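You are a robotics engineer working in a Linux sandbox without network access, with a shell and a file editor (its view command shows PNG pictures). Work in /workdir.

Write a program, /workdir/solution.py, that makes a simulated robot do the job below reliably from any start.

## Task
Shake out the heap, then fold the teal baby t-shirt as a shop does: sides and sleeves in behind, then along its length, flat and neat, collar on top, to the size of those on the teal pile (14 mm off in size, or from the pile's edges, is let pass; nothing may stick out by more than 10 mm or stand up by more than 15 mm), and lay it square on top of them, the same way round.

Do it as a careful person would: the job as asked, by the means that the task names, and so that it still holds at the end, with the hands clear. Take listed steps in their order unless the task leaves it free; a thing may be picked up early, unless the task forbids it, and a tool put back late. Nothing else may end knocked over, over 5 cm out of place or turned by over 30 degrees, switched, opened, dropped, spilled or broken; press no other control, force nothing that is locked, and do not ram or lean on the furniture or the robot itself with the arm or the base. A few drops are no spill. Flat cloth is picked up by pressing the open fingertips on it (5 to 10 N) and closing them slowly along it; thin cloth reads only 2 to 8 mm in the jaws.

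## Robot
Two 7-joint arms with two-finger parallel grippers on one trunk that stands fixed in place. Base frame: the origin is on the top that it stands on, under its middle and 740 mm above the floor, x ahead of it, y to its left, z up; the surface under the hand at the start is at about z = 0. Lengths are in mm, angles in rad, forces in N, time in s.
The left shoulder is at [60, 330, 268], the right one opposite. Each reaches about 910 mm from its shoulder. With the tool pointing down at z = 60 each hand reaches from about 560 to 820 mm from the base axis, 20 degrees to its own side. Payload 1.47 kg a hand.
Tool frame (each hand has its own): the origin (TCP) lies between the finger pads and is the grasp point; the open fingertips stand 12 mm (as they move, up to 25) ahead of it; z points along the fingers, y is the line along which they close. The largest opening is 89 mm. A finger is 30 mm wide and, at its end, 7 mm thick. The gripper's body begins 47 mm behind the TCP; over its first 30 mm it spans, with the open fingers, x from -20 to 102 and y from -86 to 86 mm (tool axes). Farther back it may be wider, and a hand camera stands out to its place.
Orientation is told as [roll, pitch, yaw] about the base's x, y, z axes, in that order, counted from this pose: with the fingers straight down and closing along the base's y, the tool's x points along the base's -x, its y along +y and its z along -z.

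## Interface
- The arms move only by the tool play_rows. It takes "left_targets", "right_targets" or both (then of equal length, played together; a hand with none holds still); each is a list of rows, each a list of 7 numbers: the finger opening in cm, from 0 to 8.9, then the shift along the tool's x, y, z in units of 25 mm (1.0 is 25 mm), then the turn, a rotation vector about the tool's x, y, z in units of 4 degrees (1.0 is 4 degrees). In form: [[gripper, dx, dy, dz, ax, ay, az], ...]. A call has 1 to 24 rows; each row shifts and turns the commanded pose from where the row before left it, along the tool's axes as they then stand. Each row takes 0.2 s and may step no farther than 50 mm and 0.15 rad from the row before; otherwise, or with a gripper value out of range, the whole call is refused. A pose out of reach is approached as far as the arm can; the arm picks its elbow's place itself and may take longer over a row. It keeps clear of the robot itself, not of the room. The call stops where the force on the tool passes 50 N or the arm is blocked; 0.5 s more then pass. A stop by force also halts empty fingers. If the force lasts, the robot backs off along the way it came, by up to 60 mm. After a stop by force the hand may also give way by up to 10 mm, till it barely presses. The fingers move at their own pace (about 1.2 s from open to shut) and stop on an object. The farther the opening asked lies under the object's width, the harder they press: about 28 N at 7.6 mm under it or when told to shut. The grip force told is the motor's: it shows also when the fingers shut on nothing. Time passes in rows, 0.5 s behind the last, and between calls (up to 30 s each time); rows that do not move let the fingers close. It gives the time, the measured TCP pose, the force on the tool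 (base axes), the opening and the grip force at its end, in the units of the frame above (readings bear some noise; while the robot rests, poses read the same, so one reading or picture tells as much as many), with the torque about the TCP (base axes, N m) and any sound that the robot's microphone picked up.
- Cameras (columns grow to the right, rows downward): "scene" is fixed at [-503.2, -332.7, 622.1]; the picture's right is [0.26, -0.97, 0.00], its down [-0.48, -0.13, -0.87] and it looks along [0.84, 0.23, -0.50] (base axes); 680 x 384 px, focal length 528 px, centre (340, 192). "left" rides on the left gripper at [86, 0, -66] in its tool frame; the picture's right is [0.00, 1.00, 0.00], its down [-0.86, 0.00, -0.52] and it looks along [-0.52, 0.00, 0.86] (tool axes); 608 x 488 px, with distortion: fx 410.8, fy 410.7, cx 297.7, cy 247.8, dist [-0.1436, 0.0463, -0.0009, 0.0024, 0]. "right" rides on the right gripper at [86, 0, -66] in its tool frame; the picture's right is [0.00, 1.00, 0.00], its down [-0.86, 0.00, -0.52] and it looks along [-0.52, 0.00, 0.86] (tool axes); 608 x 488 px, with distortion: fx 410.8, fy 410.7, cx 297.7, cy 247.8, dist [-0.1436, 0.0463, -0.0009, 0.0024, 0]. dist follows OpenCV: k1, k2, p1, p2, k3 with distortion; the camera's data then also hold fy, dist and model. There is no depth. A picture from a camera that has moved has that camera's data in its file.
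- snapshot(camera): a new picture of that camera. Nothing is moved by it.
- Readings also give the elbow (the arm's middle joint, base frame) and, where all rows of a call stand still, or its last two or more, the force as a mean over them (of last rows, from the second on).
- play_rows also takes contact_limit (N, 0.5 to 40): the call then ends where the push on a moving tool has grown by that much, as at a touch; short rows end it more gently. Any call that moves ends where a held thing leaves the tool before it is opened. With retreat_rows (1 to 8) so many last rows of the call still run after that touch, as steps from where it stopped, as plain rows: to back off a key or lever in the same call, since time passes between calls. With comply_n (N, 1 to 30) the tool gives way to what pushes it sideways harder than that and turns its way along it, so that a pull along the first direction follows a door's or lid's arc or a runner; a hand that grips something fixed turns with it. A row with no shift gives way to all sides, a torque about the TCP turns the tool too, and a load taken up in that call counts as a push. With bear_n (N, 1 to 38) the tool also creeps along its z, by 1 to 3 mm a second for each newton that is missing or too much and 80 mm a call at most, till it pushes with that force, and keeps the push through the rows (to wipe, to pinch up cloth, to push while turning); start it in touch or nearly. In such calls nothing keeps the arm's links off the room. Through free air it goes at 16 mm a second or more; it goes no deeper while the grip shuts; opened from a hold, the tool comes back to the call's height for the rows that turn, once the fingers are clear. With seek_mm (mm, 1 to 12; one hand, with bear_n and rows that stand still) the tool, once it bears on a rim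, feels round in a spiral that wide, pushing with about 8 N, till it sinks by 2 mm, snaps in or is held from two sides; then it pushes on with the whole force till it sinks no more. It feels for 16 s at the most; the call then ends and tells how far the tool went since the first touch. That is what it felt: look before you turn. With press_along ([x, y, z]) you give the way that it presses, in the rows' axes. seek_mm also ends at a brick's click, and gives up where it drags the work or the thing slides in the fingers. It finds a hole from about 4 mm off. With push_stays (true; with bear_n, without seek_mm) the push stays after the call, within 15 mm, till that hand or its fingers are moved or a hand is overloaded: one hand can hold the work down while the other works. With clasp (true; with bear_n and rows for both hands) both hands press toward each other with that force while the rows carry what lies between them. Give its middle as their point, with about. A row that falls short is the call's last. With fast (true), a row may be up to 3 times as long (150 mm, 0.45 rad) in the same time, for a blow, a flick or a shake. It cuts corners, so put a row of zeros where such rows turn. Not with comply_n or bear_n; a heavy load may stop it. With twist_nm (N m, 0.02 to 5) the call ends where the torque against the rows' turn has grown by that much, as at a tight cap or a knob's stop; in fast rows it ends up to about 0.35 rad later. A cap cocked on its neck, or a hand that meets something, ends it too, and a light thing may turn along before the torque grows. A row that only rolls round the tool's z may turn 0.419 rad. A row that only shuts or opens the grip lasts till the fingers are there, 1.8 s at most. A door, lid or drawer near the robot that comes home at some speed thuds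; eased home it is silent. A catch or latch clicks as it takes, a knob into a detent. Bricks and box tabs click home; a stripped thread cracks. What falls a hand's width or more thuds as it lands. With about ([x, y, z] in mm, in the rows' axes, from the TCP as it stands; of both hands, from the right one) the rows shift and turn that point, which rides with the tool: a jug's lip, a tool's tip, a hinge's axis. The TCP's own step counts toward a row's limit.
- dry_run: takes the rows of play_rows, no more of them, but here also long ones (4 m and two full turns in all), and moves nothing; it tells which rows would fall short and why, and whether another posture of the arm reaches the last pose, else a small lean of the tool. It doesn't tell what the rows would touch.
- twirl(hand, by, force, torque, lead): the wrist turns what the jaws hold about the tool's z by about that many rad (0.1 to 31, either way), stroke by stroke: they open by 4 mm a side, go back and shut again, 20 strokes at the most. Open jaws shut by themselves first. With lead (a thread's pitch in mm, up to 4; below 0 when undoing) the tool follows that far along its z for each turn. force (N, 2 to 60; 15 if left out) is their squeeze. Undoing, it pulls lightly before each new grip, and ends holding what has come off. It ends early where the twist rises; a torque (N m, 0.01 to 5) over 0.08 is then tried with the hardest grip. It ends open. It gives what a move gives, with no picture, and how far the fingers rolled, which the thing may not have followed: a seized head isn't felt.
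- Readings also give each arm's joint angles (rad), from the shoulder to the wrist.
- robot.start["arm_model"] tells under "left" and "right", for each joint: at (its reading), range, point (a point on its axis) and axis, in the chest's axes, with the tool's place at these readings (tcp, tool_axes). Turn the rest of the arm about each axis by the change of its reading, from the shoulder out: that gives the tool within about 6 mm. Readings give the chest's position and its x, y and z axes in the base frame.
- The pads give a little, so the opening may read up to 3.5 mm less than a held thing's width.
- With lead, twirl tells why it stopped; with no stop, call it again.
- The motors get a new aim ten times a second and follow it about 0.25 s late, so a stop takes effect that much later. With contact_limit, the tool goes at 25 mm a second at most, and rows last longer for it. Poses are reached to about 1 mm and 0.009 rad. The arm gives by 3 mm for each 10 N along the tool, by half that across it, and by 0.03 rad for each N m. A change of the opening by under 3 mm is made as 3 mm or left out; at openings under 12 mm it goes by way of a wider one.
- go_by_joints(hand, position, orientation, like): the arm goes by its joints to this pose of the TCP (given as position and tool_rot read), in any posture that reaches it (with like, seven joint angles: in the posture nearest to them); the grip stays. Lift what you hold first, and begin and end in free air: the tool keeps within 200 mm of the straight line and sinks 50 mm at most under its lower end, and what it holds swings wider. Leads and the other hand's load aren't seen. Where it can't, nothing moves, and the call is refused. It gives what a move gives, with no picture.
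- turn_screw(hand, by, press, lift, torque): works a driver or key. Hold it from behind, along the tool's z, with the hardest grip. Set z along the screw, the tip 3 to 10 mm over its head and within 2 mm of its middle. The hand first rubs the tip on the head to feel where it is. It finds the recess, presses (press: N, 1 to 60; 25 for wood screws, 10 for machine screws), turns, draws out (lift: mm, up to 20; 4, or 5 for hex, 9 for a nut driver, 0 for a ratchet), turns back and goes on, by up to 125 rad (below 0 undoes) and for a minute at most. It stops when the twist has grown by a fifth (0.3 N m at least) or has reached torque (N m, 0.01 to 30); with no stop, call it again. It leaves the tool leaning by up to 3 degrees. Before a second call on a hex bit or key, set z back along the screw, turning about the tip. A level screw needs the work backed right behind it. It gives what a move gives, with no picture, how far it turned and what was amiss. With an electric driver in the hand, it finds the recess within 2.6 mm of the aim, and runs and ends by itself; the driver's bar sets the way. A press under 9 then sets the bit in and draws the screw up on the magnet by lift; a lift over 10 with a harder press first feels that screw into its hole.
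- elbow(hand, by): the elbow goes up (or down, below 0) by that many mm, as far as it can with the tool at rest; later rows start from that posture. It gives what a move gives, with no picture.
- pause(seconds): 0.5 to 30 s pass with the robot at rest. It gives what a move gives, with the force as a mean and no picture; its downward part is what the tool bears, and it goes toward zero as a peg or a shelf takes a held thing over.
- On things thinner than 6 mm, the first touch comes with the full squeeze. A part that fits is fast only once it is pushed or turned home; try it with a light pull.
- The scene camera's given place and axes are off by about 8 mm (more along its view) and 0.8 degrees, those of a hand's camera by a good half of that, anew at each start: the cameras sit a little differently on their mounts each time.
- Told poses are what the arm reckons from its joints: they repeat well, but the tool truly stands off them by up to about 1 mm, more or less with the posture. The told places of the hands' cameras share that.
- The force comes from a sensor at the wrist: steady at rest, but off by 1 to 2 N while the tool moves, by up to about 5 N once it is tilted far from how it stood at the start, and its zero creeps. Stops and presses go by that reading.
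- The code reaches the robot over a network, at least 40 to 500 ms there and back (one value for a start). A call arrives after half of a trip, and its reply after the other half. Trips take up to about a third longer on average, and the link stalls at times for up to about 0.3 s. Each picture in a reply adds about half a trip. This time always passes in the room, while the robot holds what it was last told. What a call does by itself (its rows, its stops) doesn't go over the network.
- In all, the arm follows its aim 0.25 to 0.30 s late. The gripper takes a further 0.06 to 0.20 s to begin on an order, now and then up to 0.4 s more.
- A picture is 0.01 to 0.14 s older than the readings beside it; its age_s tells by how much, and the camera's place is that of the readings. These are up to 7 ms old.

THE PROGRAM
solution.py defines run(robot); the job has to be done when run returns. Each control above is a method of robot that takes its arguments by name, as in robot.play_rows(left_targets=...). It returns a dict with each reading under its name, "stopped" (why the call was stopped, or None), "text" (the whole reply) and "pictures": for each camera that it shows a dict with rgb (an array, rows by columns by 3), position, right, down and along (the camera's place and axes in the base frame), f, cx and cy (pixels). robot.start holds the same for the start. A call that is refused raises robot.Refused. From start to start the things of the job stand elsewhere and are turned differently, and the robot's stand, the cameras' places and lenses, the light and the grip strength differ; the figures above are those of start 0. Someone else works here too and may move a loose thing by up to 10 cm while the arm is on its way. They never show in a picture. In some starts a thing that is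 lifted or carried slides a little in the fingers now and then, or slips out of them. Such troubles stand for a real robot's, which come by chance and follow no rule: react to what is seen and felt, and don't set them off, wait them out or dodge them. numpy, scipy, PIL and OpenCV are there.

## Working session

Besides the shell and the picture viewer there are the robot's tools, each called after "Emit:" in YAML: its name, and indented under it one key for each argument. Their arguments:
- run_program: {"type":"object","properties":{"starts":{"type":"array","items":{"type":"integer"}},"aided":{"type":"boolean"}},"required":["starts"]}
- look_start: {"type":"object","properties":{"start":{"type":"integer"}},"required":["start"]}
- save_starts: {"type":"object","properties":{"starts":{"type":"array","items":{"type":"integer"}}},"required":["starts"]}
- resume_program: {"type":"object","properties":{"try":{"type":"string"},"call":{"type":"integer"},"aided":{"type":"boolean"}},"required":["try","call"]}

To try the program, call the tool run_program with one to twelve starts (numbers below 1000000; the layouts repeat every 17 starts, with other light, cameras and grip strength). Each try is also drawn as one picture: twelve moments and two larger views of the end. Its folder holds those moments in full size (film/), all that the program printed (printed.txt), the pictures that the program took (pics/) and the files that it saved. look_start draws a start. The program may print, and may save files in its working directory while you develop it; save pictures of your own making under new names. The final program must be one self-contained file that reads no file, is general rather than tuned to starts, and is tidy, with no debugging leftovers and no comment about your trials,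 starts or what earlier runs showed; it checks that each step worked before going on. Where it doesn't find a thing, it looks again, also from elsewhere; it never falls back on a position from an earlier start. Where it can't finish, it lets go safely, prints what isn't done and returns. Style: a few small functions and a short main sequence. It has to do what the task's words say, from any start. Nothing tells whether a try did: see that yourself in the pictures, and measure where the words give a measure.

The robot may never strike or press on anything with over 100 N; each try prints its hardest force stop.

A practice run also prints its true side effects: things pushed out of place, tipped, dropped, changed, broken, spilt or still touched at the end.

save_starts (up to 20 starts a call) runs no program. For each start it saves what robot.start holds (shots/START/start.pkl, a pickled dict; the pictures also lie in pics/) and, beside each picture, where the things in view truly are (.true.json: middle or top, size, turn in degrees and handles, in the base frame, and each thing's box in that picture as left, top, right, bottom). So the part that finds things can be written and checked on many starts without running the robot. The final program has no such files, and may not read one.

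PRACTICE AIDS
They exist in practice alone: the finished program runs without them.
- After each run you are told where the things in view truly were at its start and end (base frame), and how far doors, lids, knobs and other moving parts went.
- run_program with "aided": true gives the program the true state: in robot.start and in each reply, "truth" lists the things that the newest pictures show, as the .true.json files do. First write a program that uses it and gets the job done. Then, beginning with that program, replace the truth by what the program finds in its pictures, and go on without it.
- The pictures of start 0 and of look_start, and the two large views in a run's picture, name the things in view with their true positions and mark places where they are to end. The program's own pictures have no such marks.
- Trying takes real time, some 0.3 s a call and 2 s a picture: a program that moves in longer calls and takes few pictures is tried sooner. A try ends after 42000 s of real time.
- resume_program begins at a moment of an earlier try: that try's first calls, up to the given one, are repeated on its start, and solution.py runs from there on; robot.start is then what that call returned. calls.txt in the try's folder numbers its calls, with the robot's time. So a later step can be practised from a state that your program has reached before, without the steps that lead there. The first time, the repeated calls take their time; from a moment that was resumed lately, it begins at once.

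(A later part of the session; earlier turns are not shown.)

```bash
cd /workdir; cat dev/p1_motion.py dev/p2_vision.py
```

```text
from itertools import permutations, product

import cv2
import numpy as np
from scipy.ndimage import distance_transform_edt, gaussian_filter1d, map_coordinates, maximum_filter1d
from scipy.optimize import least_squares
from scipy.spatial.transform import Rotation

# Lengths are in mm and angles in degrees. A hand's pose is [x, y, z, yaw, tilt, opening]:
# its camera looks toward the heading `yaw`, and the more steeply down the greater the tilt.
HANDS = ("left", "right")
SIDE = {"left": 1, "right": -1}
BASE = {"left": np.array([60.0, 330.0]), "right": np.array([60.0, -330.0])}
CAMERA = np.array([86.0, 0.0, -66.0])
OPEN = 89.0
# Spheres (x, y, z, radius) that cover a hand, in its tool frame.
HAND_SHAPE = np.array([[0, 0, 0, 20], [0, 0, -75, 55], [88, 0, -68, 28], [-15, 0, -125, 48], [0, 0, -180, 45]])
# The robot's mast and arm bases as upright cylinders (x, y, radius, height).
POSTS = np.array([[0, 0, 25, 600], [0, 0, 50, 70], [48, 0, 32, 105], [60, 330, 60, 330], [60, -330, 60, 330]])

# The flat shirt's outline as (distance from the hem, distance from the middle line).
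HALF_PATTERN = np.array([[0, 126], [188, 129], [182, 168], [245, 205], [298, 114], [320, 65], [336, 45]])
PATTERN = np.vstack([HALF_PATTERN, [[324, 0]], HALF_PATTERN[::-1] * [1, -1]]).astype(float)
HEM, LENGTH = 252.0, 336.0


class Setback(Exception):
    """A step did not work as planned."""


# ---------------------------------------------------------------- geometry

def norm(v):
    return np.linalg.norm(v, axis=-1)


def unit(v):
    return np.asarray(v, float) / max(norm(v), 1e-9)


def heading(v):
    return np.degrees(np.arctan2(v[1], v[0]))


def direction(angle):
    return np.array([np.cos(np.radians(angle)), np.sin(np.radians(angle))])


def across(v):
    return np.array([-v[1], v[0]])


def wrap(angle, period=360):
    return (angle + period / 2) % period - period / 2


def tool_axes(yaw, tilt):
    return Rotation.from_euler("yz", [tilt, yaw], degrees=True).as_matrix() @ np.diag([-1.0, 1.0, -1.0])


def tip(opening):
    """How far the fingertips stand ahead of the TCP."""
    return np.sqrt(52.3 ** 2 - (opening / 2 - 10) ** 2) - 26.9


def easy_yaw(hand, at):
    """The yaw at which the wrist is in the middle of its range."""
    return 180 + heading(np.asarray(at)[:2] - BASE[hand])


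def wrist_yaw(hand, at, yaw, period=360):
    return easy_yaw(hand, at) + wrap(yaw - easy_yaw(hand, at), period)


def pose(at, z, yaw, opening, tilt=0.0):
    return np.array([at[0], at[1], z, yaw, tilt, opening], float)


def view_pose(at, height, yaw=180.0, tilt=20.0):
    """The pose that puts the hand's camera at this height over a point."""
    tcp = np.array([at[0], at[1], height]) - tool_axes(yaw, tilt) @ CAMERA
    return pose(tcp, tcp[2], yaw, OPEN, tilt)


def park_pose(hand):
    return pose(BASE[hand] + [200, 130 * SIDE[hand]], 340, 180, OPEN)


def spheres(p):
    return p[:3] + HAND_SHAPE[:, :3] @ tool_axes(p[3], p[4]).T


def reach_margin(hand, p):
    """By how many mm, or degrees of the wrist, a pose lies inside the arm's range."""
    wrist = p[:3] - 269 * tool_axes(p[3], p[4])[:, 2]
    span = np.hypot(norm(wrist[:2] - BASE[hand]) - 76, wrist[2] - 268)
    return min(span - 138, 645 - span, 170 - abs(p[3] - easy_yaw(hand, p)))


def within_reach(hand, p):
    """The pose, leaned about its fingertips if it lies too near the arm's base."""
    if reach_margin(hand, p) > 8:
        return p
    leaned = [p + [*(0.43 * tilt * direction(p[3])), 0.17 * abs(tilt), 0, tilt, 0] for tilt in (0, 4, -4, 8, -8)]
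    return max(leaned, key=lambda q: min(reach_margin(hand, q), 8))


def post_margin(p):
    centres = spheres(p)[:, None]
    beside = norm(centres[..., :2] - POSTS[:, :2]) - POSTS[:, 2]
    above = np.maximum(centres[..., 2] - POSTS[:, 3], 0)
    return (np.hypot(np.maximum(beside, 0), above) - HAND_SHAPE[:, 3:]).min()


def pair_margin(left, right):
    """The gap between the two hands, or between the two arms seen from above."""
    hands = norm(spheres(left)[:, None] - spheres(right)) - HAND_SHAPE[:, 3] - HAND_SHAPE[:, 3:]
    arms = [np.linspace(BASE[hand], p[:2], 25) for hand, p in zip(HANDS, (left, right))]
    return min(hands.min(), norm(arms[0][:, None] - arms[1]).min() - 90)


# ---------------------------------------------------------------- motion

class Arms:
    """Moves both hands through waypoints and keeps track of their commanded poses."""

    def __init__(self, robot):
        self.robot, self.reading = robot, robot.start
        self.at, self.frame = {}, {}
        for hand in HANDS:
            where = self.reading[hand + "_position"]
            self.at[hand] = pose(where, 0, easy_yaw(hand, where), 0)
            self.sync(hand)
            self.at[hand][5] = self.opening(hand) if self.opening(hand) > 15 else 0

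    def opening(self, hand):
        return self.reading[hand + "_gripper_width"]

    def force(self, hand):
        return np.array(self.reading[hand + "_ft_force"])

    def sync(self, hand):
        """Take the measured pose as the commanded one."""
        turn = Rotation.from_euler("xyz", self.reading[hand + "_tool_rot"])
        _, tilt, yaw = turn.as_euler("xyz", degrees=True)
        at = self.at[hand]
        at[:5] = *self.reading[hand + "_position"], at[3] + wrap(yaw - at[3]), tilt
        self.frame[hand] = turn.as_matrix() @ tool_axes(0, 0)

    def rows(self, hand, poses):
        rows = []
        for p in poses:
            frame, to = self.frame[hand], tool_axes(p[3], p[4])
            shift = frame.T @ (p[:3] - self.at[hand][:3]) / 25
            turn = Rotation.from_matrix(frame.T @ to).as_rotvec(degrees=True) / 4
            rows.append([float(v) for v in (np.clip(p[5] / 10, 0, 8.9), *shift, *turn)])
            self.at[hand], self.frame[hand] = p.copy(), to
        return rows

    def move(self, paths, step=45.0, **options):
        """Play the hands' waypoints together, in rows of at most `step` mm."""
        paths = {h: [self.at[h], *np.atleast_2d(np.array(p, float))] for h, p in paths.items()}
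        count = max(len(p) for p in paths.values())
        paths = {h: np.array(p + [p[-1]] * (count - len(p))) for h, p in paths.items()}
        turn = 20.0 if step > 49 else 7.5
        times = []
        for i in range(count - 1):
            legs = np.array([p[i + 1] - p[i] for p in paths.values()])
            n = max(1, int(np.ceil(max(norm(legs[:, :3]).max() / step, norm(legs[:, 3:5]).max() / turn))))
            times += list(i + np.arange(1, n + 1) / n)
        if step > 49:
            options["fast"] = True
        for first in range(0, len(times), 24):
            rows = {h + "_targets": self.rows(h, np.array([np.interp(times[first:first + 24], range(count), c)
                                                           for c in p.T]).T) for h, p in paths.items()}
            self.reading = self.robot.play_rows(**rows, **options)
            if not self.arrived(paths, "contact_limit" in options):
                break

    def arrived(self, hands, may_touch):
        stopped = self.reading["stopped"]
        for hand in hands:
            miss = norm(self.reading[hand + "_position"] - self.at[hand][:3])
            if stopped or miss > 4 + 0.4 * norm(self.force(hand)):
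                self.sync(hand)
                if not stopped and miss > 15:
                    stopped = f"the {hand} hand fell short by {miss:.0f} mm"
        if stopped and not (may_touch and "as was asked" in stopped):
            raise Setback(stopped)
        return not stopped

    def shifted(self, hand, dx=0.0, dy=0.0, dz=0.0, opening=None):
        p = self.at[hand] + [dx, dy, dz, 0, 0, 0]
        p[5] = p[5] if opening is None else opening
        return p



# ---------------------------------------------------------------- seeing

def project(picture, points):
    """Pixel places of points in the base frame."""
    rays = (points - picture["position"]) @ camera_axes(picture)
    x, y = rays[..., 0] / rays[..., 2], rays[..., 1] / rays[..., 2]
    k1, k2, p1, p2, _ = picture["dist"]
    r2 = x * x + y * y
    scale = np.where((rays[..., 2] > 1) & (r2 < 1.5), 1 + k1 * r2 + k2 * r2 * r2, 1e3)
    u = picture["cx"] + picture["f"] * (x * scale + 2 * p1 * x * y + p2 * (r2 + 2 * x * x))
    v = picture["cy"] + picture["fy"] * (y * scale + 2 * p2 * x * y + p1 * (r2 + 2 * y * y))
    return u.astype(np.float32), v.astype(np.float32)


def camera_axes(picture):
    return np.array([picture[name] for name in ("right", "down", "along")]).T


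def remounted(picture, error):
    """The picture with its camera shifted and turned by `error`, given in the camera's axes."""
    axes = camera_axes(picture)
    right, down, along = (axes @ Rotation.from_rotvec(error[3:], degrees=True).as_matrix()).T
    return dict(picture, position=picture["position"] + axes @ error[:3], right=right, down=down, along=along)


class TopView:
    """A picture redrawn on the level z, one pixel to the mm: pixel = (x, y) - origin."""

    def __init__(self, picture, centre, z=2.0, half=(330, 330)):
        self.picture, self.origin = picture, np.round(centre[:2]) - half
        x, y = np.meshgrid(*(first + np.arange(2 * h) for first, h in zip(self.origin, half)))
        u, v = project(picture, np.dstack([x, y, np.full(x.shape, z)]))
        rgb = np.ascontiguousarray(picture["rgb"])
        self.rgb = cv2.remap(rgb, u, v, cv2.INTER_LINEAR)
        fingers = cv2.blur(rgb.max(2), (5, 5)) < 55
        fingers[:rgb.shape[0] * 2 // 3] = False
        clear = ~grow(opened(fingers, 5), 6)
        self.seen = grow(cv2.remap(clear.astype(np.uint8), u, v, cv2.INTER_NEAREST), -2)
        smooth = cv2.GaussianBlur(self.rgb.astype(np.float32), (0, 0), 1.2)
        self.light = smooth.mean(2)
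        red, green, blue = np.moveaxis(smooth / (3 * self.light[..., None] + 15), 2, 0)
        self.greenness, self.yellowness = green - red, (red + green) / 2 - blue
        self.teal = self.seen & (self.greenness > 0.035)

    def grain(self):
        """Local contrast, free of shading."""
        level = np.log(self.light + 10)
        return level - cv2.GaussianBlur(level, (0, 0), 6)

    def bare_table(self):
        rough = cv2.blur(np.abs(self.grain()), (13, 13)) > 0.05
        return opened(self.seen & (self.greenness < -0.035) & (self.yellowness > 0.04) & ~rough, 8)

    def raised(self, mask, z):
        """Where the lines of sight onto a mask pass through the level z."""
        *foot, height = self.picture["position"] - [*self.origin, 0]
        shrink = cv2.getRotationMatrix2D(tuple(foot), 0, 1 - z / height)
        return cv2.warpAffine(mask.astype(np.uint8), shrink, mask.shape[::-1]) > 0


def grow(mask, by):
    """Widen a mask by some mm, or shrink it if `by` is negative."""
    disc = cv2.getStructuringElement(cv2.MORPH_ELLIPSE, (2 * abs(by) + 1,) * 2)
    return (cv2.dilate if by > 0 else cv2.erode)(mask.astype(np.uint8), disc) > 0


def opened(mask, by):
    return grow(grow(mask, -by), by)


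def outlines(mask, least=6000):
    found = cv2.findContours(mask.astype(np.uint8), cv2.RETR_EXTERNAL, cv2.CHAIN_APPROX_NONE)[0]
    return sorted((c[:, 0] for c in found if cv2.contourArea(c) > least), key=cv2.contourArea, reverse=True)


def filled(polygon, shape):
    return cv2.fillPoly(np.zeros(shape, np.uint8), [np.round(polygon).astype(np.int32)], 1) > 0


def depth_map(mask):
    """How far each pixel lies outside a mask (negative: inside)."""
    return distance_transform_edt(~mask) - distance_transform_edt(mask)


def sample(image, places):
    x, y = np.moveaxis(np.round(places).astype(int), -1, 0)
    return image[np.clip(y, 0, image.shape[0] - 1), np.clip(x, 0, image.shape[1] - 1)]


def mount_error(pictures, centre):
    """Find how a hand's camera sits on its mount, so that the table agrees in all its pictures."""
    error = np.zeros(6)
    for _ in range(2):
        views = [TopView(remounted(p, error), centre, 0) for p in pictures]
        layers = [(v.grain(), grow(v.bare_table(), -26)) for v in views]
        pairs = [(a, b, matches(*layers[a], *layers[b])) for a in range(len(views)) for b in range(a)]
        pairs = [(views[a].picture, views[b].picture, m + np.tile(views[0].origin, 2)) for a, b, m in pairs if len(m)]

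        def misfit(change):
            gaps = [landing(a, m[:, :2], change) - landing(b, m[:, 2:], change) for a, b, m in pairs]
            return np.concatenate([g.ravel() for g in gaps] + [(error + change) / np.repeat([4, 0.5], 3)])

        error = error + least_squares(misfit, np.zeros(6), loss="cauchy").x
    return error


def matches(first, first_ok, second, second_ok, size=24, reach=22):
    """Places (x1, y1, x2, y2) at which the same patch of wood shows in two top views."""
    found, edge = [], size + reach
    for y, x in np.argwhere((first_ok & second_ok)[edge:-edge:20, edge:-edge:20]) * 20 + edge:
        score = cv2.matchTemplate(second[y - edge:y + edge, x - edge:x + edge],
                                  first[y - size:y + size, x - size:x + size], cv2.TM_CCOEFF_NORMED)
        _, best, _, (dx, dy) = cv2.minMaxLoc(score)
        if best > 0.45:
            found.append([x, y, x + dx - reach, y + dy - reach])
    return np.array(found, float)


def landing(picture, places, change):
    """Where the rays through these places on the table land once the camera is remounted."""
    moved = remounted(picture, change)
    rays = (np.c_[places, np.zeros(len(places))] - picture["position"]) @ camera_axes(picture) @ camera_axes(moved).T
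    return (moved["position"] - rays * moved["position"][2] / rays[:, 2:])[:, :2]


class Cloth:
    """The silhouette of one piece of teal cloth in a top view."""

    def __init__(self, view, contour):
        self.view, self.mask = view, filled(contour, view.seen.shape)
        self.whole = not (grow(self.mask, 3) & ~view.seen).any()
        self.area = self.mask.sum()
        self.points = np.argwhere(self.mask)[::7, ::-1] + view.origin
        self.centre = self.points.mean(0)
        self.yellow = np.argwhere(self.mask & (view.yellowness > 0.13))[:, ::-1] + view.origin
        self.face_up = len(self.yellow) > 150
        loop = contour[::1 if cv2.contourArea(contour, True) > 0 else -1] + view.origin
        run = np.cumsum(norm(loop - np.roll(loop, 1, 0)))
        self.outline = np.array([np.interp(np.arange(0, run[-1], 2.0), run, c) for c in loop.T]).T
        self.stitched = self.stitching() > 0.03

    def corners(self, arm=15):
        """Convex corners as (place on the outline, inward direction, turn), the sharpest first."""
        before = self.outline - np.roll(self.outline, arm, 0)
        after = np.roll(self.outline, -arm, 0) - self.outline
        turn = wrap(heading(after.T) - heading(before.T))
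        peak = (turn == maximum_filter1d(turn, 2 * arm - 5, mode="wrap")) & (turn > 35)
        order = sorted(np.flatnonzero(peak), key=lambda i: -turn[i])
        return [(i, unit(unit(after[i]) - unit(before[i])), turn[i]) for i in order]

    def stitching(self):
        """For each place on the outline, how clearly a stitched line runs a finger's width inside it."""
        smooth = gaussian_filter1d(self.outline, 5, axis=0, mode="wrap")
        ahead = np.roll(smooth, -5, 0) - np.roll(smooth, 5, 0)
        inward = (across(ahead.T) / norm(ahead)).T
        places = smooth[:, None] + inward[:, None] * np.arange(4, 29)[:, None] - self.view.origin
        shade = gaussian_filter1d(map_coordinates(self.view.grain(), places.T[::-1], order=1), 6, mode="wrap")
        return (np.minimum(shade[:-10], shade[10:]) - shade[5:-5]).max(0)

    def stitched_edges(self, shortest, longest, bulge):
        """Straight edges between corners as (share that is stitched, ends); the cloth lies on their left."""
        found = []
        for (i, _, _), (j, _, _) in permutations(self.corners(), 2):
            places = (i + np.arange((j - i) % len(self.outline) + 1)) % len(self.outline)
            edge = self.outline[places] - self.outline[i]
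            if shortest < norm(edge[-1]) < longest and np.abs(edge @ across(unit(edge[-1]))).max() < bulge:
                found.append((self.stitched[places].mean(), self.outline[[i, j]]))
        return found

    def hem(self):
        """The hem's two corners, if it lies open to view."""
        found = [(share - abs(norm(ends[1] - ends[0]) - HEM) / 400, ends)
                 for share, ends in self.stitched_edges(0.7 * HEM, 1.12 * HEM, 35)]
        score, ends = max(found, key=lambda f: f[0], default=(0, None))
        self.hem_score = score
        return ends if score > (0.6 if self.area > 45000 else 0.8) else None

    def cuffs(self):
        return [ends for share, ends in sorted(self.stitched_edges(45, 90, 9), key=lambda f: -f[0]) if share > 0.6]


class Frame:
    """A shirt's own axes: `along` runs from the hem to the collar."""

    def __init__(self, origin, along):
        self.origin, self.along, self.side = np.array(origin, float), unit(along), across(unit(along))

    def place(self, local):
        return self.origin + np.array(local, float) @ [self.along, self.side]

    def local(self, place):
        return (place - self.origin) @ np.transpose([self.along, self.side])


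def fit_pattern(cloth, guess, lowest=-131, highest=131):
    """Fit the part of the shirt's outline between two distances from its middle line to a silhouette."""
    depth = depth_map(cloth.mask)
    rim = np.concatenate([np.linspace(a, b, int(norm(b - a) / 6), False)
                          for a, b in zip(PATTERN, np.roll(PATTERN, -1, 0))])
    rim = rim[(rim[:, 1] > lowest) & (rim[:, 1] < highest)]

    def gaps(fit):
        places = Frame(fit[:2], direction(fit[2])).place(rim) - cloth.view.origin
        return map_coordinates(depth, places.T[::-1], order=1, mode="nearest")

    fit = least_squares(gaps, [*guess.origin, heading(guess.along)], loss="soft_l1", f_scale=3).x
    return Frame(fit[:2], direction(fit[2])), gaps(fit)


def spread_frame(cloth):
    """The shirt's axes, from the middle of its hem, and how far it is off its pattern at the most."""
    ends = cloth.hem()
    if ends is None:
        return None, np.inf
    frame, gaps = fit_pattern(cloth, Frame(ends.mean(0), across(ends[1] - ends[0])))
    return frame, np.percentile(np.abs(gaps), 92)


def box(cloth, along):
    """The axes at the middle of the rectangle that a folded shirt fills, and its length and width."""
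    angle = cv2.minAreaRect(cloth.outline.astype(np.float32))[2]
    frame = Frame(cloth.centre, direction(heading(along) + wrap(angle - heading(along), 90)))
    stations = np.linspace(-45, 45, 7)
    slope = np.polyfit(stations, [np.mean(edges(cloth, frame, at)) for at in stations], 1)[0]
    frame = Frame(cloth.centre, frame.along + slope * frame.side)
    local = frame.local(cloth.outline)
    low, high = np.median([edges(cloth, frame, at) for at in stations], axis=0)
    first, last = np.percentile(local[:, 0], [3, 99])
    return Frame(frame.place([(first + last) / 2, (low + high) / 2]), frame.along), np.array([last - first, high - low])


def edges(cloth, frame, at):
    """Where the cloth ends on either side, at this distance along the frame."""
    local = frame.local(cloth.outline)
    sides = local[np.abs(local[:, 0] - at) < 5, 1]
    if not len(sides):
        raise Setback("the shirt is not where it should be")
    return sides.min(), sides.max()


def print_direction(cloth):
    """From the bee's body to its wings, which is the way to the collar."""
    view = cloth.view
    wings = grow(cloth.mask, -8) & ~view.teal & (view.yellowness < 0.04) & (view.light > np.median(view.light[cloth.mask]))
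    wings = np.argwhere(opened(wings, 3))[:, ::-1] + view.origin
    if not cloth.face_up or len(wings) < 50:
        raise Setback("the print is not to be seen")
    return unit(wings.mean(0) - cloth.yellow.mean(0))
```

```bash
cd /workdir; cat dev/p3_cell.py dev/p4_unfold.py
```

```text
# ---------------------------------------------------------------- the robot at its table

class Cell(Arms):
    """The arms with their cameras and what they know of the table."""

    MAP_CENTRE, MAP_HALF = np.array([260.0, -100.0]), (380, 720)

    def __init__(self, robot):
        super().__init__(robot)
        self.mount = {hand: np.zeros(6) for hand in HANDS}
        self.map_origin = self.MAP_CENTRE - self.MAP_HALF
        self.table = self.room = self.spot = self.shirt_at = self.pile_at = None

    def picture(self, hand):
        return remounted(self.robot.snapshot(camera=hand)["pictures"][hand], self.mount[hand])

    def travel(self, goals):
        """Go to these poses through free air; a hand without one keeps out of the way."""
        goals = {hand: goals.get(hand, park_pose(hand)) for hand in HANDS}
        way = {hand: np.linspace(self.at[hand], goals[hand], 12)[1:-1] for hand in HANDS}
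        if min(map(pair_margin, way["left"], way["right"])) < 5:
            self.move({hand: park_pose(hand) for hand in HANDS}, step=100)
        elif self.room is not None and min(self.clearance(p) for hand in HANDS for p in way[hand]) < 5:
            self.move({hand: self.shifted(hand, dz=max(0, 280 - self.at[hand][2])) for hand in HANDS}, step=100)
        else:
            return self.move(goals, step=100)
        self.move({hand: [p + [0, 0, max(0, 280 - p[2]), 0, 0, 0], p] for hand, p in goals.items()}, step=100)

    def find(self, near, z=2.0, height=520):
        """The piece of cloth nearest to a point; it is looked for from several places."""
        for attempt in range(5):
            hand = "left" if near[1] > -100 else "right"
            over = np.clip(near, [190, -750], [400, 450]) + 70 * (attempt > 1) * direction(120 * attempt)
            self.travel({hand: view_pose(over, min(height + 60 * attempt, 560), 180 + 25 * SIDE[hand] * (attempt % 2))})
            view = TopView(self.picture(hand), near, z, (330, 400))
            pieces = [Cloth(view, c) for c in outlines(grow(grow(view.teal, 2), -2))]
            pieces = [c for c in pieces if sample(self.table, c.centre - self.map_origin)]
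            if pieces:
                cloth = min(pieces, key=lambda c: norm(c.centre - near))
                near = cloth.centre
                if cloth.whole or attempt == 4:
                    return cloth
        raise Setback("the cloth is not to be seen")

    def find_shirt(self, z=2.0, height=520):
        cloth = self.find(self.shirt_at, z, height)
        self.shirt_at = cloth.centre
        return cloth

    def clearance(self, p):
        """The gap between a hand and what stands on the table, which is taken to lean away upward."""
        fingers = Frame(p[:2], direction(p[3])).place(list(product((-15, 15), (-p[5] / 2 - 7, p[5] / 2 + 7))))
        centres = np.vstack([spheres(p), np.c_[fingers, [p[2] - 25] * 4]])
        room = sample(self.room, centres[:, :2] - self.map_origin) - np.r_[HAND_SHAPE[:, 3], [3] * 4]
        return min(post_margin(p), (room + 0.33 * centres[:, 2] + 3 * np.maximum(centres[:, 2] - 320, 0)).min())

    def assign(self, *choices):
        """Give each track of the best choice the hand, and the way round, that leave the most room."""
        plans = []
        for rank, tracks in enumerate(choices):
            for hands, turns in product(permutations(HANDS, len(tracks)), product((0, 180), repeat=len(tracks))):
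                plan = {hand: np.array(track) for hand, track in zip(hands, tracks)}
                for (hand, track), turn in zip(plan.items(), turns):
                    middle = track.mean(0)
                    track[:, 3] += wrist_yaw(hand, middle, middle[3] + turn) - middle[3]
                    track[:] = [within_reach(hand, p) for p in track]
                margins = [min(reach_margin(hand, p), self.clearance(p)) for hand in plan for p in plan[hand]]
                margins += map(pair_margin, *(plan.get(hand, [park_pose(hand)] * len(tracks[0])) for hand in HANDS))
                plans.append((min(margins), np.minimum(margins, 40).mean() - 0.005 * sum(turns) - 2 * rank, plan))
        least, _, plan = max(plans, key=lambda p: 3 * min(p[0], 10) + p[1])
        self.least, self.best = least, plan
        return plan if least > -3 else None

    def pinch(self, plan, slide=(0, 0)):
        """Set the open fingertips on the cloth at each track's first pose and close them along it."""
        self.travel({hand: track[0] + [0, 0, 105, 0, 0, 0] for hand, track in plan.items()})
        paths = {}
        for hand, track in plan.items():
            down, width = track[0], track[0, 5]
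            paths[hand] = [down + [0, 0, dz, 0, 0, 0] for dz in (4, 0, 0)]
            for share in (0.2, 0.4, 0.6, 1.0):
                left = width * (1 - share)
                paths[hand].append(down + [*np.multiply(slide, share), tip(left) - tip(width), 0, 0, left - width])
        self.move(paths, step=12)
        self.check_hold(plan)

    def check_hold(self, hands):
        if any(self.opening(hand) < 0.8 for hand in hands):
            raise Setback("there is no cloth in the jaws")

    def carry(self, plan, step=45.0):
        self.move({hand: track[1:] for hand, track in plan.items()}, step)
        self.check_hold(plan)

    def release(self, hands, opening=35):
        self.move({hand: self.shifted(hand, opening=opening) for hand in hands})
        self.move({hand: self.shifted(hand, dz=110) for hand in hands})


def survey(cell):
    """Look the table over, calibrate the cameras, and find the heap, the pile and room to work."""
    stations = [([280, 100], [280, -520], 520, 180), ([280, 210], [280, -330], 420, 95),
                ([430, 120], [430, -300], 480, 265), ([280, 330], [280, -150], 520, 180)]
    pictures, views = {hand: [] for hand in HANDS}, []
    for *places, height, yaw in stations:
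        cell.travel({hand: view_pose(at, height, yaw) for hand, at in zip(HANDS, places)})
        for hand in HANDS:
            pictures[hand].append(cell.robot.snapshot(camera=hand)["pictures"][hand])
    for hand, y in zip(HANDS, (150, -350)):
        cell.mount[hand] = mount_error(pictures[hand], np.array([260, y]))
        views += [TopView(remounted(p, cell.mount[hand]), cell.MAP_CENTRE, 2, cell.MAP_HALF) for p in pictures[hand]]
    bare = [view.bare_table() for view in views]
    votes = np.sum(bare, axis=0)
    cell.table = filled(cv2.convexHull(np.concatenate(outlines(votes > 0, 20000)))[:, 0], votes.shape)
    teal = opened(np.any([view.teal for view in views], axis=0) & (votes == 0), 6)
    pieces = [c for c in outlines(teal) if cell.table[filled(c, votes.shape)].mean() > 0.7]
    if len(pieces) < 2:
        raise Setback("the shirt and the pile are not both to be seen")
    heap, pile = sorted(pieces[:2], key=lambda c: cv2.contourArea(c) / np.prod(cv2.minAreaRect(c)[1]))
    cell.shirt_at, cell.pile_at = heap.mean(0) + cell.map_origin, pile.mean(0) + cell.map_origin
    clear_below = 2 * votes >= np.sum([view.seen & ~view.teal for view in views], axis=0).clip(1)
    clear_above = np.any([view.raised(mask | view.teal, 70) for view, mask in zip(views, bare)], axis=0)
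    cell.room = -depth_map(grow(grow(clear_below & clear_above | filled(heap, votes.shape), 14), -14))
    cell.spot = work_spot(cell)


def work_spot(cell):
    """The middle of the best place to spread the shirt, with its length along x."""
    spots = np.array(list(product(range(200, 330, 4), range(-120, 140, 4))), float)
    shape = PATTERN - [LENGTH / 2, 0]
    rim = np.vstack([shape, -shape, [[-LENGTH / 2, 0], [LENGTH / 2, 0]]])
    room = sample(cell.room, spots[:, None] + rim - cell.map_origin).min(1)
    return spots[np.argmax(np.minimum(room, 25) - 0.5 * np.abs(spots[:, 1]))]


# ---------------------------------------------------------------- shaking out

def grip_pose(at, yaw, opening):
    return pose(at, tip(opening) + 0.5, yaw, opening)


def shake(cell, hands):
    flicks = [(0, 0, 35), (0, 0, -25), (0, 0, -25), (0, 0, 35), (0, 0, -25), (0, 0, -25), (0, 0, 0), (0, 0, 0)]
    cell.move({hand: [cell.shifted(hand, *flick) for flick in flicks] for hand in hands}, step=100)


def lift_shake_lay(cell, plan):
    """Each track holds the grip, two poses up in the air, and the way down onto the table."""
    cell.pinch(plan)
    cell.carry({hand: track[:3] for hand, track in plan.items()})
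    shake(cell, plan)
    cell.carry({hand: track[2:] for hand, track in plan.items()})
    cell.release(plan)
    cell.shirt_at = cell.spot


def lay_by_one_tip(cell, cloth, skip=0):
    """Hang the shirt from a tip and draw it out on the table: another tip then lies at its far end."""
    tips = sorted(cloth.corners(), key=lambda c: -c[2] - norm(cloth.outline[c[0]] - cloth.centre))
    tips = [c for c in tips if sample(cell.room, cloth.outline[c[0]] - cell.map_origin) > 60] + tips
    for index, inward, _ in tips[skip:] + tips:
        grip = grip_pose(cloth.outline[index] + 14 * inward, heading(inward), 40)
        choices = []
        for side in (1, -1):
            yaw = grip[3] + wrap(90 - grip[3], 180)
            start, end = cell.spot - [0, 150 * side], cell.spot + [0, 175 * side]
            choices.append([[grip, pose((grip[:2] + cell.spot) / 2, 300, grip[3], 0),
                             pose(start, 410, yaw, 0), pose(start, 365, yaw, 0), pose(end, 36, yaw, 0)]])
        plan = cell.assign(*choices)
        if plan:
            return lift_shake_lay(cell, plan)
    raise Setback("no tip of the shirt is within reach")


def two_hand_plan(cell, places, drop, span, stops):
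    """Tracks that lay out what hangs `drop` mm below two grips, ending at one of these stops along x."""
    choices, middle = [], places.mean(0)
    turn = wrap(90 - heading(places[1] - places[0]), 180)
    for skew, stop in product((0, 35, -35), stops):
        end = cell.spot + [stop, 0]
        start = end - [np.sign(stop) * min(drop, abs(stop) + 150), 0]
        choices.append([])
        for place in places:
            yaw = heading(middle - place)
            aside = -span / 2 * direction(yaw + turn)
            choices[-1].append([grip_pose(place, yaw + skew, 32), pose(place + (cell.spot - middle) / 2, 0.7 * drop, yaw, 0),
                                pose(start + aside, drop + 85, yaw + turn, 0), pose(start + aside, drop + 20, yaw + turn, 0),
                                pose(end + aside, 31, yaw + turn, 0)])
    return cell.assign(*choices)


def far_ends_plan(cell, cloth):
    hull = cv2.convexHull(cloth.outline.astype(np.float32))[:, 0]
    ends = hull[list(np.unravel_index(norm(hull[:, None] - hull).argmax(), (len(hull),) * 2))]
    places = ends + 18 * np.outer([1, -1], unit(ends[1] - ends[0]))
    return two_hand_plan(cell, places, 250, norm(places[1] - places[0]), (140, 120))


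def hem_plan(cell, cloth):
    ends = cloth.hem()
    along = unit(ends[1] - ends[0])
    places = ends + 13 * np.outer([1, -1], along) + 11 * across(along)
    return two_hand_plan(cell, places, LENGTH - 10, HEM - 32, (-130, -118))


def shoulder_plan(cell, cloth, frame):
    """Held by the tops of its sleeves, the shirt lies down with the sleeves flat, and on the face wanted."""
    toward = 1 if (frame.along[0] > 0) != cloth.face_up else -1
    local = frame.local(cloth.outline)
    tops = [local[np.abs(local[:, 1] - side) < 5, 0].max(initial=0) for side in (-125, 125)]
    places = frame.place(np.c_[np.subtract(tops, 12), [-125, 125]])
    return two_hand_plan(cell, places, 285, norm(places[1] - places[0]) + 4, (toward * 112, toward * 100))


def spread_face_down(cell):
    """Shake the shirt out until it lies flat with its print underneath."""
    done = []
    for attempt in range(7):
        cloth = cell.find_shirt()
        frame, misfit = spread_frame(cloth)
        if misfit < 12 and not cloth.face_up and done[-1:] == ["shoulders"]:
            return cloth, frame
        if misfit < 22 and done[-2:] != ["shoulders"] * 2:
            way, plan = "shoulders", shoulder_plan(cell, cloth, frame)
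        elif frame and done[-2:] != ["hem"] * 2:
            way, plan = "hem", hem_plan(cell, cloth)
        else:
            way, plan = "ends", far_ends_plan(cell, cloth) if done[-1:] == ["tip"] else None
        if plan:
            lift_shake_lay(cell, plan)
        else:
            lay_by_one_tip(cell, cloth, attempt // 5)
        done.append(way if plan else "tip")
    raise Setback("the shirt would not spread out flat")
```

```bash
cd /workdir; cat dev/p5_fold.py dev/dbg.py dev/m2.py dev/build.sh dev/data.py dev/tile.py
```

```text
# ---------------------------------------------------------------- folding

def fold_track(start, end, yaw, opening, last_z, arch=0.8):
    """A grip whose inner finger stands on `start`, and the arc that takes it over to `end`."""
    way, radius = unit(end - start), norm(end - start) / 2
    track = [grip_pose(start - way * opening / 2, yaw, opening)]
    for angle in np.linspace(0, np.pi, 9)[1:]:
        height = arch * radius * np.sin(angle) + last_z * min(1, 2 * angle / np.pi)
        track.append(pose(start + way * radius * (1 - np.cos(angle)), tip(0) + height, yaw, 0))
    return track


def fold_over(cell, plan, way):
    opening = next(iter(plan.values()))[0, 5]
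    cell.pinch(plan, way * opening / 2)
    cell.carry(plan)
    cell.move({hand: [cell.shifted(hand, opening=24)] * 2 + [cell.shifted(hand, *(14 * way), 4, 24),
                                                            cell.shifted(hand, *(30 * way), 40, 24),
                                                            cell.shifted(hand, *(30 * way), 110, 24)] for hand in plan})


def fold_side(cell, cloth, frame, side, line):
    """Turn one side and its sleeve over, so that the fold lies `line` mm from the shirt's middle."""
    local = frame.local(cloth.outline) * [1, side]
    sleeve = local[local[:, 1] > local[:, 1].max() - 12].mean(0)
    way = -side * frame.side

    def track(along, edge, last_z):
        start, end = edge - 22, 2 * line - (edge - 22) + V["short"]
        return fold_track(frame.place([along, side * start]), frame.place([along, side * end]), heading(frame.along), 28, last_z)

    arm = track(sleeve[0] - 5, sleeve[1], V["sleeve_z"])
    seams = [track(along, np.max(side * np.array(edges(cloth, frame, along))), 7) for along in (22, 40, 58)]
    for choices in ([[(arm, seam) for seam in seams]] if V["two"] else [[(arm,)], [(seam,) for seam in seams]]):
        plan = cell.assign(*choices)
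        if not plan:
            raise Setback("there is no room to fold a side in")
        fold_over(cell, plan, way)


def fold_sides(cell, cloth, frame, width):
    fold_side(cell, cloth, frame, 1, width / 2)
    cloth = cell.find_shirt(z=4)
    frame, _ = fit_pattern(cloth, frame, highest=55)
    first = np.median([edges(cloth, frame, at)[1] for at in range(40, 280, 30)])
    log("edges", [np.round(edges(cloth, frame, at)).tolist() for at in range(10, 310, 40)])
    fold_side(cell, cloth, frame, -1, np.clip(width - first, width / 2 - 8, width / 2 + 8))
    cloth = cell.find_shirt(z=6)
    middle, size = box(cloth, frame.along)
    frame = Frame(middle.place([-size[0] / 2, 0]), middle.along)
    log("strip", size, [np.round(edges(cloth, frame, at)).tolist() for at in range(10, 310, 40)])
    return cloth, frame, size


def fold_length(cell, frame, strip, length):
    """Bring the shoulders over onto the hem. They go up first, which draws the hem in to make room."""
    held = strip[0] - 48
    drawn = 85
    end = drawn + held - 2 * (length - 48) - V["bend"]
    yaw, tracks = heading(frame.side), []
    for side in (1, -1):
        grip = frame.place([held + 17, side * 64])
        way = [(held - 8, 40), (held - 10, 85), (held - 22, 112), (0.65 * held + 0.35 * end - 8, 118),
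               (0.3 * held + 0.7 * end, 95), (end + 22, 55), (end, 20)]
        tracks.append([grip_pose(grip, yaw, 34)] + [pose(frame.place([a, side * 65]), tip(0) + z, yaw, 0) for a, z in way])
    plan = cell.assign(tracks)
    if not plan:
        raise Setback("there is no room to fold the shirt in half")
    fold_over(cell, plan, -frame.along)
    cell.shirt_at = frame.place([end + length / 2 - 48, 0])
    cloth = cell.find_shirt(z=14, height=380)
    return cloth, *box(cloth, -frame.along)

# ---- debugging wrappers (development only)
import time, pickle
LOG = open("log.txt", "w")
T0 = time.time()
def log(*a):
    print(*a, file=LOG, flush=True)
_move = Arms.move
def _logged(self, paths, step=45.0, **o):
    try:
        _move(self, paths, step, **o)
    finally:
        r = self.reading
        log("  mv t=%.1f real=%.0f" % (r["time_s"], time.time() - T0), *["%s cmd%s got%s yaw%.0f w%.1f F%s" % (h[0], np.round(np.atleast_2d(paths[h])[-1]).astype(int).tolist(), np.round(r[h + "_position"]).astype(int).tolist(), np.degrees(r[h + "_tool_rot"][2]), r[h + "_gripper_width"], np.round(r[h + "_ft_force"]).astype(int).tolist()) for h in paths], r["stopped"] or "")
Arms.move = _logged
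COUNT = [0]
TRUTH = {}
_picture = Cell.picture
def _pic(self, hand):
    r = self.robot.snapshot(camera=hand)
    t = r.get("truth")
    for x in (t["things"] if isinstance(t, dict) else t or []):
        if x["name"].startswith("teal"):
            TRUTH.update(x)
            log("   truth", np.array(x["own_corners"]).astype(int).tolist(), [int(v) for v in x["neck"]], x["lies_open"], "top", x["top_z"])
    return remounted(r["pictures"][hand], self.mount[hand])
Cell.picture = _pic
def draw(cloth, tag="", marks=(), lines=(), half=260):
    v = cloth.view
    im = v.rgb[..., ::-1].copy()
    for l in lines:
        cv2.polylines(im, [np.round(np.array(l) - v.origin).astype(np.int32)], True, (255, 0, 255), 1)
    for m in marks:
        cv2.circle(im, tuple(int(c) for c in np.round(m - v.origin)), 4, (0, 0, 255), 1)
    c = np.round(cloth.centre - v.origin).astype(int)
    im = cv2.getRectSubPix(im, (2 * half, 2 * half), (float(c[0]), float(c[1])))
    COUNT[0] += 1
    cv2.imwrite("o%02d_%s.png" % (COUNT[0], tag), im.transpose(1, 0, 2)[::-1, ::-1])
def side_shot(cell, hand, tag):
    COUNT[0] += 1
    cv2.imwrite("o%02d_%s.png" % (COUNT[0], tag), cell.picture(hand)["rgb"][::-1, ::-1, ::-1])
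SAVED = []
_find = Cell.find
def _found(self, near, z=2.0, height=520):
    c = _find(self, near, z, height)
    SAVED.append((c.view.picture, c.centre, z, dict(TRUTH)))
    pickle.dump(SAVED, open("finds.pkl", "wb"))
    e = c.hem()
    f, mis = spread_frame(c)
    log("find", COUNT[0] + 1, c.centre.round(), c.area, "whole" if c.whole else "CUT", "up" if c.face_up else "", "hem", None if e is None else e.round().tolist(), round(c.hem_score, 2), "misfit", round(mis, 1))
    draw(c, "t%.0f" % self.reading["time_s"], [c.outline[i] for i, _, _ in c.corners()], ([] if e is None else [e]) + ([f.place(PATTERN)] if mis < 30 else []))
    return c
Cell.find = _found
_assign = Cell.assign
def _asg(self, *c):
    p = _assign(self, *c)
    log("  assign least %.0f" % self.least, p and {h: t[0, :4].round().tolist() for h, t in p.items()})
    return p
Cell.assign = _asg
STARTS = [[374.7, -462.1, 355.7], [433.7, -445.7, 295.3], [462.0, 34.8, 275.1], [413.5, -484.4, 287.4], [360.6, -529.4, 347.4], [367.0, -525.1, 308.3], [325.5, -423.1, 366.8], [390.4, -531.2, 339.7], [371.1, -453.5, 341.2], [383.0, -513.5, 352.3], [363.3, -536.4, 328.1], [394.2, -505.4, 332.9], [353.3, -486.7, 363.5], [356.9, -532.2, 320.0], [419.4, -484.4, 324.4], [379.1, -401.7, 312.0], [415.4, -470.9, 286.8]]
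V = dict(short=10, sleeve_z=10, two=True, bend=28)
def run(robot):
    k = int(np.argmin(norm(np.array(STARTS) - robot.start["right_position"])))
    V["two"] = k not in (3, 6)
    cell = Cell(robot)
    survey(cell)
    log("survey", cell.shirt_at, cell.pile_at, cell.spot, [int(sample(cell.room, np.array(p) - cell.map_origin)) for p in [(420, 0), (420, 120), (338, -269), (513, 42), (320, -260), (80, 0)]])
    pickle.dump(dict(mount=cell.mount, table=cell.table, room=cell.room.astype(np.float16), spot=cell.spot, pile_at=cell.pile_at), open("cell.pkl", "wb"))
    try:
        cell.find(cell.pile_at, 32, 330)
        cloth, frame = spread_face_down(cell)
        log("FLAT")
        cloth, frame, size = fold_sides(cell, cloth, frame, 163)
        cloth, frame, size = fold_length(cell, frame, size, 176)
        log("packet", size)
    except Setback as e:
        print("SETBACK", e)
    print("t", cell.reading["time_s"], "real", round(time.time() - T0))
#!/bin/bash
# build.sh main.py  -> debug build
cd /workdir/dev; cat p[1-8]_*.py dbg.py "$@" > ../solution.py; python3 -c "import ast;ast.parse(open('/workdir/solution.py').read())"
import pickle,sys,time,glob,os
exec(''.join(open(f).read() for f in sorted(glob.glob('/workdir/dev/p[1-8]_*.py'))))
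sys.path.insert(0,'/workdir/dev')
from tile import tile
np.set_printoptions(precision=2,suppress=True,linewidth=200)
def load(pat):
    out=[]
    for f in sorted(glob.glob(f'/workdir/runs/{pat}/finds.pkl')):
        for k,(pic,c,z,T) in enumerate(pickle.load(open(f,'rb'))):
            out.append((f.split('/')[-2].replace('_start','s')+'.%d'%(k+1),pic,c,z,T))
    return out
def cloth_of(pic,c,z):
    v=TopView(pic,c,z,(280,280))
    return min([Cloth(v,k) for k in outlines(grow(grow(v.teal,2),-2))],key=lambda k:norm(k.centre-c))
def show(im):
    return np.ascontiguousarray(im.transpose(1,0,2)[::-1,::-1])
#!/usr/bin/env python3
import sys, cv2, numpy as np, os
def tile(files, out, cols=3, scale=1.0):
    ims=[]
    for f in files:
        im=cv2.imread(f) if isinstance(f,str) else f
        im=cv2.resize(im,None,fx=scale,fy=scale,interpolation=cv2.INTER_AREA)
        if isinstance(f,str): cv2.putText(im,os.path.basename(f)[:-4],(3,14),0,0.45,(0,0,255),1)
        ims.append(im)
    H=max(i.shape[0] for i in ims); W=max(i.shape[1] for i in ims)
    cols=min(cols,len(ims))
    rows=-(-len(ims)//cols)
    o=np.zeros((rows*H,cols*W,3),np.uint8)
    for k,i in enumerate(ims):
        o[k//cols*H:k//cols*H+i.shape[0],k%cols*W:k%cols*W+i.shape[1]]=i
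    cv2.imwrite(out,o)
if __name__=="__main__":
    tile(sys.argv[3:],'/workdir/tmp/t.png',int(sys.argv[1]),float(sys.argv[2]))
```

```bash
cd /workdir; ls runs/019_start1 runs/008_start0 runs/009_start3; cat dev/e3.py dev/e4.py dev/e5.py | head -80; python3 dev/tile.py 8 0.45 runs/019_start0/o0[2-9]*.png runs/019_start1/o0[2-9]*.png runs/019_start3/o0[2-9]*.png runs/019_start6/o0[2-9]*.png  runs/019_start7/o0[2-9]*.png
```

```text
runs/008_start0:
calls.txt
film
film.png
o01_laid.png
o02_two.png
o03_flat.png
pics
printed.txt
solution.py

runs/009_start3:
calls.txt
film
film.png
o01_two.png
o02_flat.png
pics
printed.txt
solution.py

runs/019_start1:
calls.txt
cell.pkl
film
film.png
finds.pkl
log.txt
o01_t22.png
o02_t26.png
o03_t49.png
o04_t72.png
o05_t105.png
o06_t132.png
o07_t163.png
o08_t202.png
pics
printed.txt
solution.py
def run(robot):
    b = Bot(robot)
    t0 = time.time()
    b.go(left=([330, 50, 330], tool(90)), right=([330, -400, 330], tool(90)))
    b.go(left=([300, 0, 250], tool(180)), right=look_at([260, 0, 150], 420, 100, 55))
    b.snap("right")
    b.go(left=([208, -62, 120], tool(180)), grips={"left": 60})
    b.go(left=([208, -62, 40], tool(180)))
    b.go(left=([208, -62, 5], tool(180)), step=5, kw=dict(contact_limit=4)); b.show("touch")
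    print(time.time() - t0)
    b.play({"left": [b.pose("left")] * 10}, {"left": list(np.linspace(54, 0, 10))}, bear_n=6); b.show("pinch")
    print(b.last["text"][-300:])
    print(time.time() - t0)
    b.snap("left")
    b.go(left=([260, 0, 200], tool(180))); b.show(); b.snap("right"); b.truth()
    b.go(left=([260, 0, 450], tool(180)), right=look_at([260, 0, 250], 420, 100, 70)); b.show(); b.snap("right"); b.truth()
    print(time.time() - t0)
    b.snap("scene")
def run(robot):
    b = Bot(robot)
    t0 = time.time()
    print("T0", t0 % 10000)
    b.go(left=([330, 150, 300], tool(90)))
    b.go(left=([280, 150, 45], tool(90)))
    for w in (89, 75, 60, 45, 30, 15, 0):
        b.go(left=([280, 150, 32], tool(90)), grips={"left": w})
        b.jaws(left=w)
        b.go(left=([280, 150, 5], tool(90)), step=2, kw=dict(contact_limit=3))
        p = b.pose("left")
        b.go(left=(p[0] - [0, 0, 1.5], p[1]))
        r = robot.pause(seconds=0.5)
        print(w, r["left_gripper_width"], r["left_position"], r["left_ft_force"], r["time_s"])
    print("T1", time.time() % 10000)
def run(robot):
    b = Bot(robot)
    v = {0: 0, 1: 1, 3: 2, 4: 3}[layout(robot)]
    t0 = time.time()
    b.go(left=([330, 150, 400], tool(100)), right=([330, -330, 330], tool(100)))
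    b.go(left=look_at([250, 100, 0], 480, 180, 0), right=([250, -200, 200], tool(200)))
    pinch(b, 35, 1, right=([205, -148], 150))
    b.go(left=([330, 300, 450], tool(180, 31)), right=([250, -60, 300], tool(200)))
    b.go(right=([250, 110, 400], tool(200)))
    P = [[250, 110, 400]] * 2 + [[250, 110, 365]] + [list(p) for p in np.linspace([250, 110, 365], [250, -210, 40], 12)[1:]]
    b.play({"right": [(np.array(p), tool(200)) for p in P]})
    b.go(left=look_at([230, 30, 0], 450, 180, 0))
    keep(b, "left", "laid")
    c = np.array(b.T["own_corners"]); m = np.array(b.T["centre"])
    s = c[3]; d = (np.array(b.T["neck"]) - s)[:2]; d /= np.linalg.norm(d)
    p = s[:2] + 12 * d
    yaw = near_yaw("left", p, np.degrees(np.arctan2(d[1], d[0])))
    pinch(b, 35, 1, left=(p, yaw))
    yl = near_yaw("left", p, 90); 
    b.go(left=([p[0], p[1], 200], tool(yaw)), right=([250, -150, 200], tool(200)))
    W = 155
    x0, x1 = [(390, 130), (110, 400)][v % 2]
    b.go(left=([x0, W, 380], tool(yl)), right=([x0, -W, 380], tool(270)))
    keep(b, "scene", "two", False)
    top = 290
    P = [[x0, 380]] * 2 + [[x0, 335], [x0, top]] + list(np.linspace([x0, top], [x1, 32], 10)[1:])
    b.play({"left": [(np.array([x, W, z]), tool(yl)) for x, z in P], "right": [(np.array([x, -W, z]), tool(270)) for x, z in P]})
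    b.show()
    b.jaws(left=40, right=40)
    b.go(left=([x1, W, 120], tool(yl)), right=([x1, -W, 120], tool(270)))
    b.go(left=look_at([260, 0, 0], 480, 180, 0), right=([280, -400, 300], tool(200)))
    keep(b, "left", "flat")
    print("real", time.time() - t0)
```

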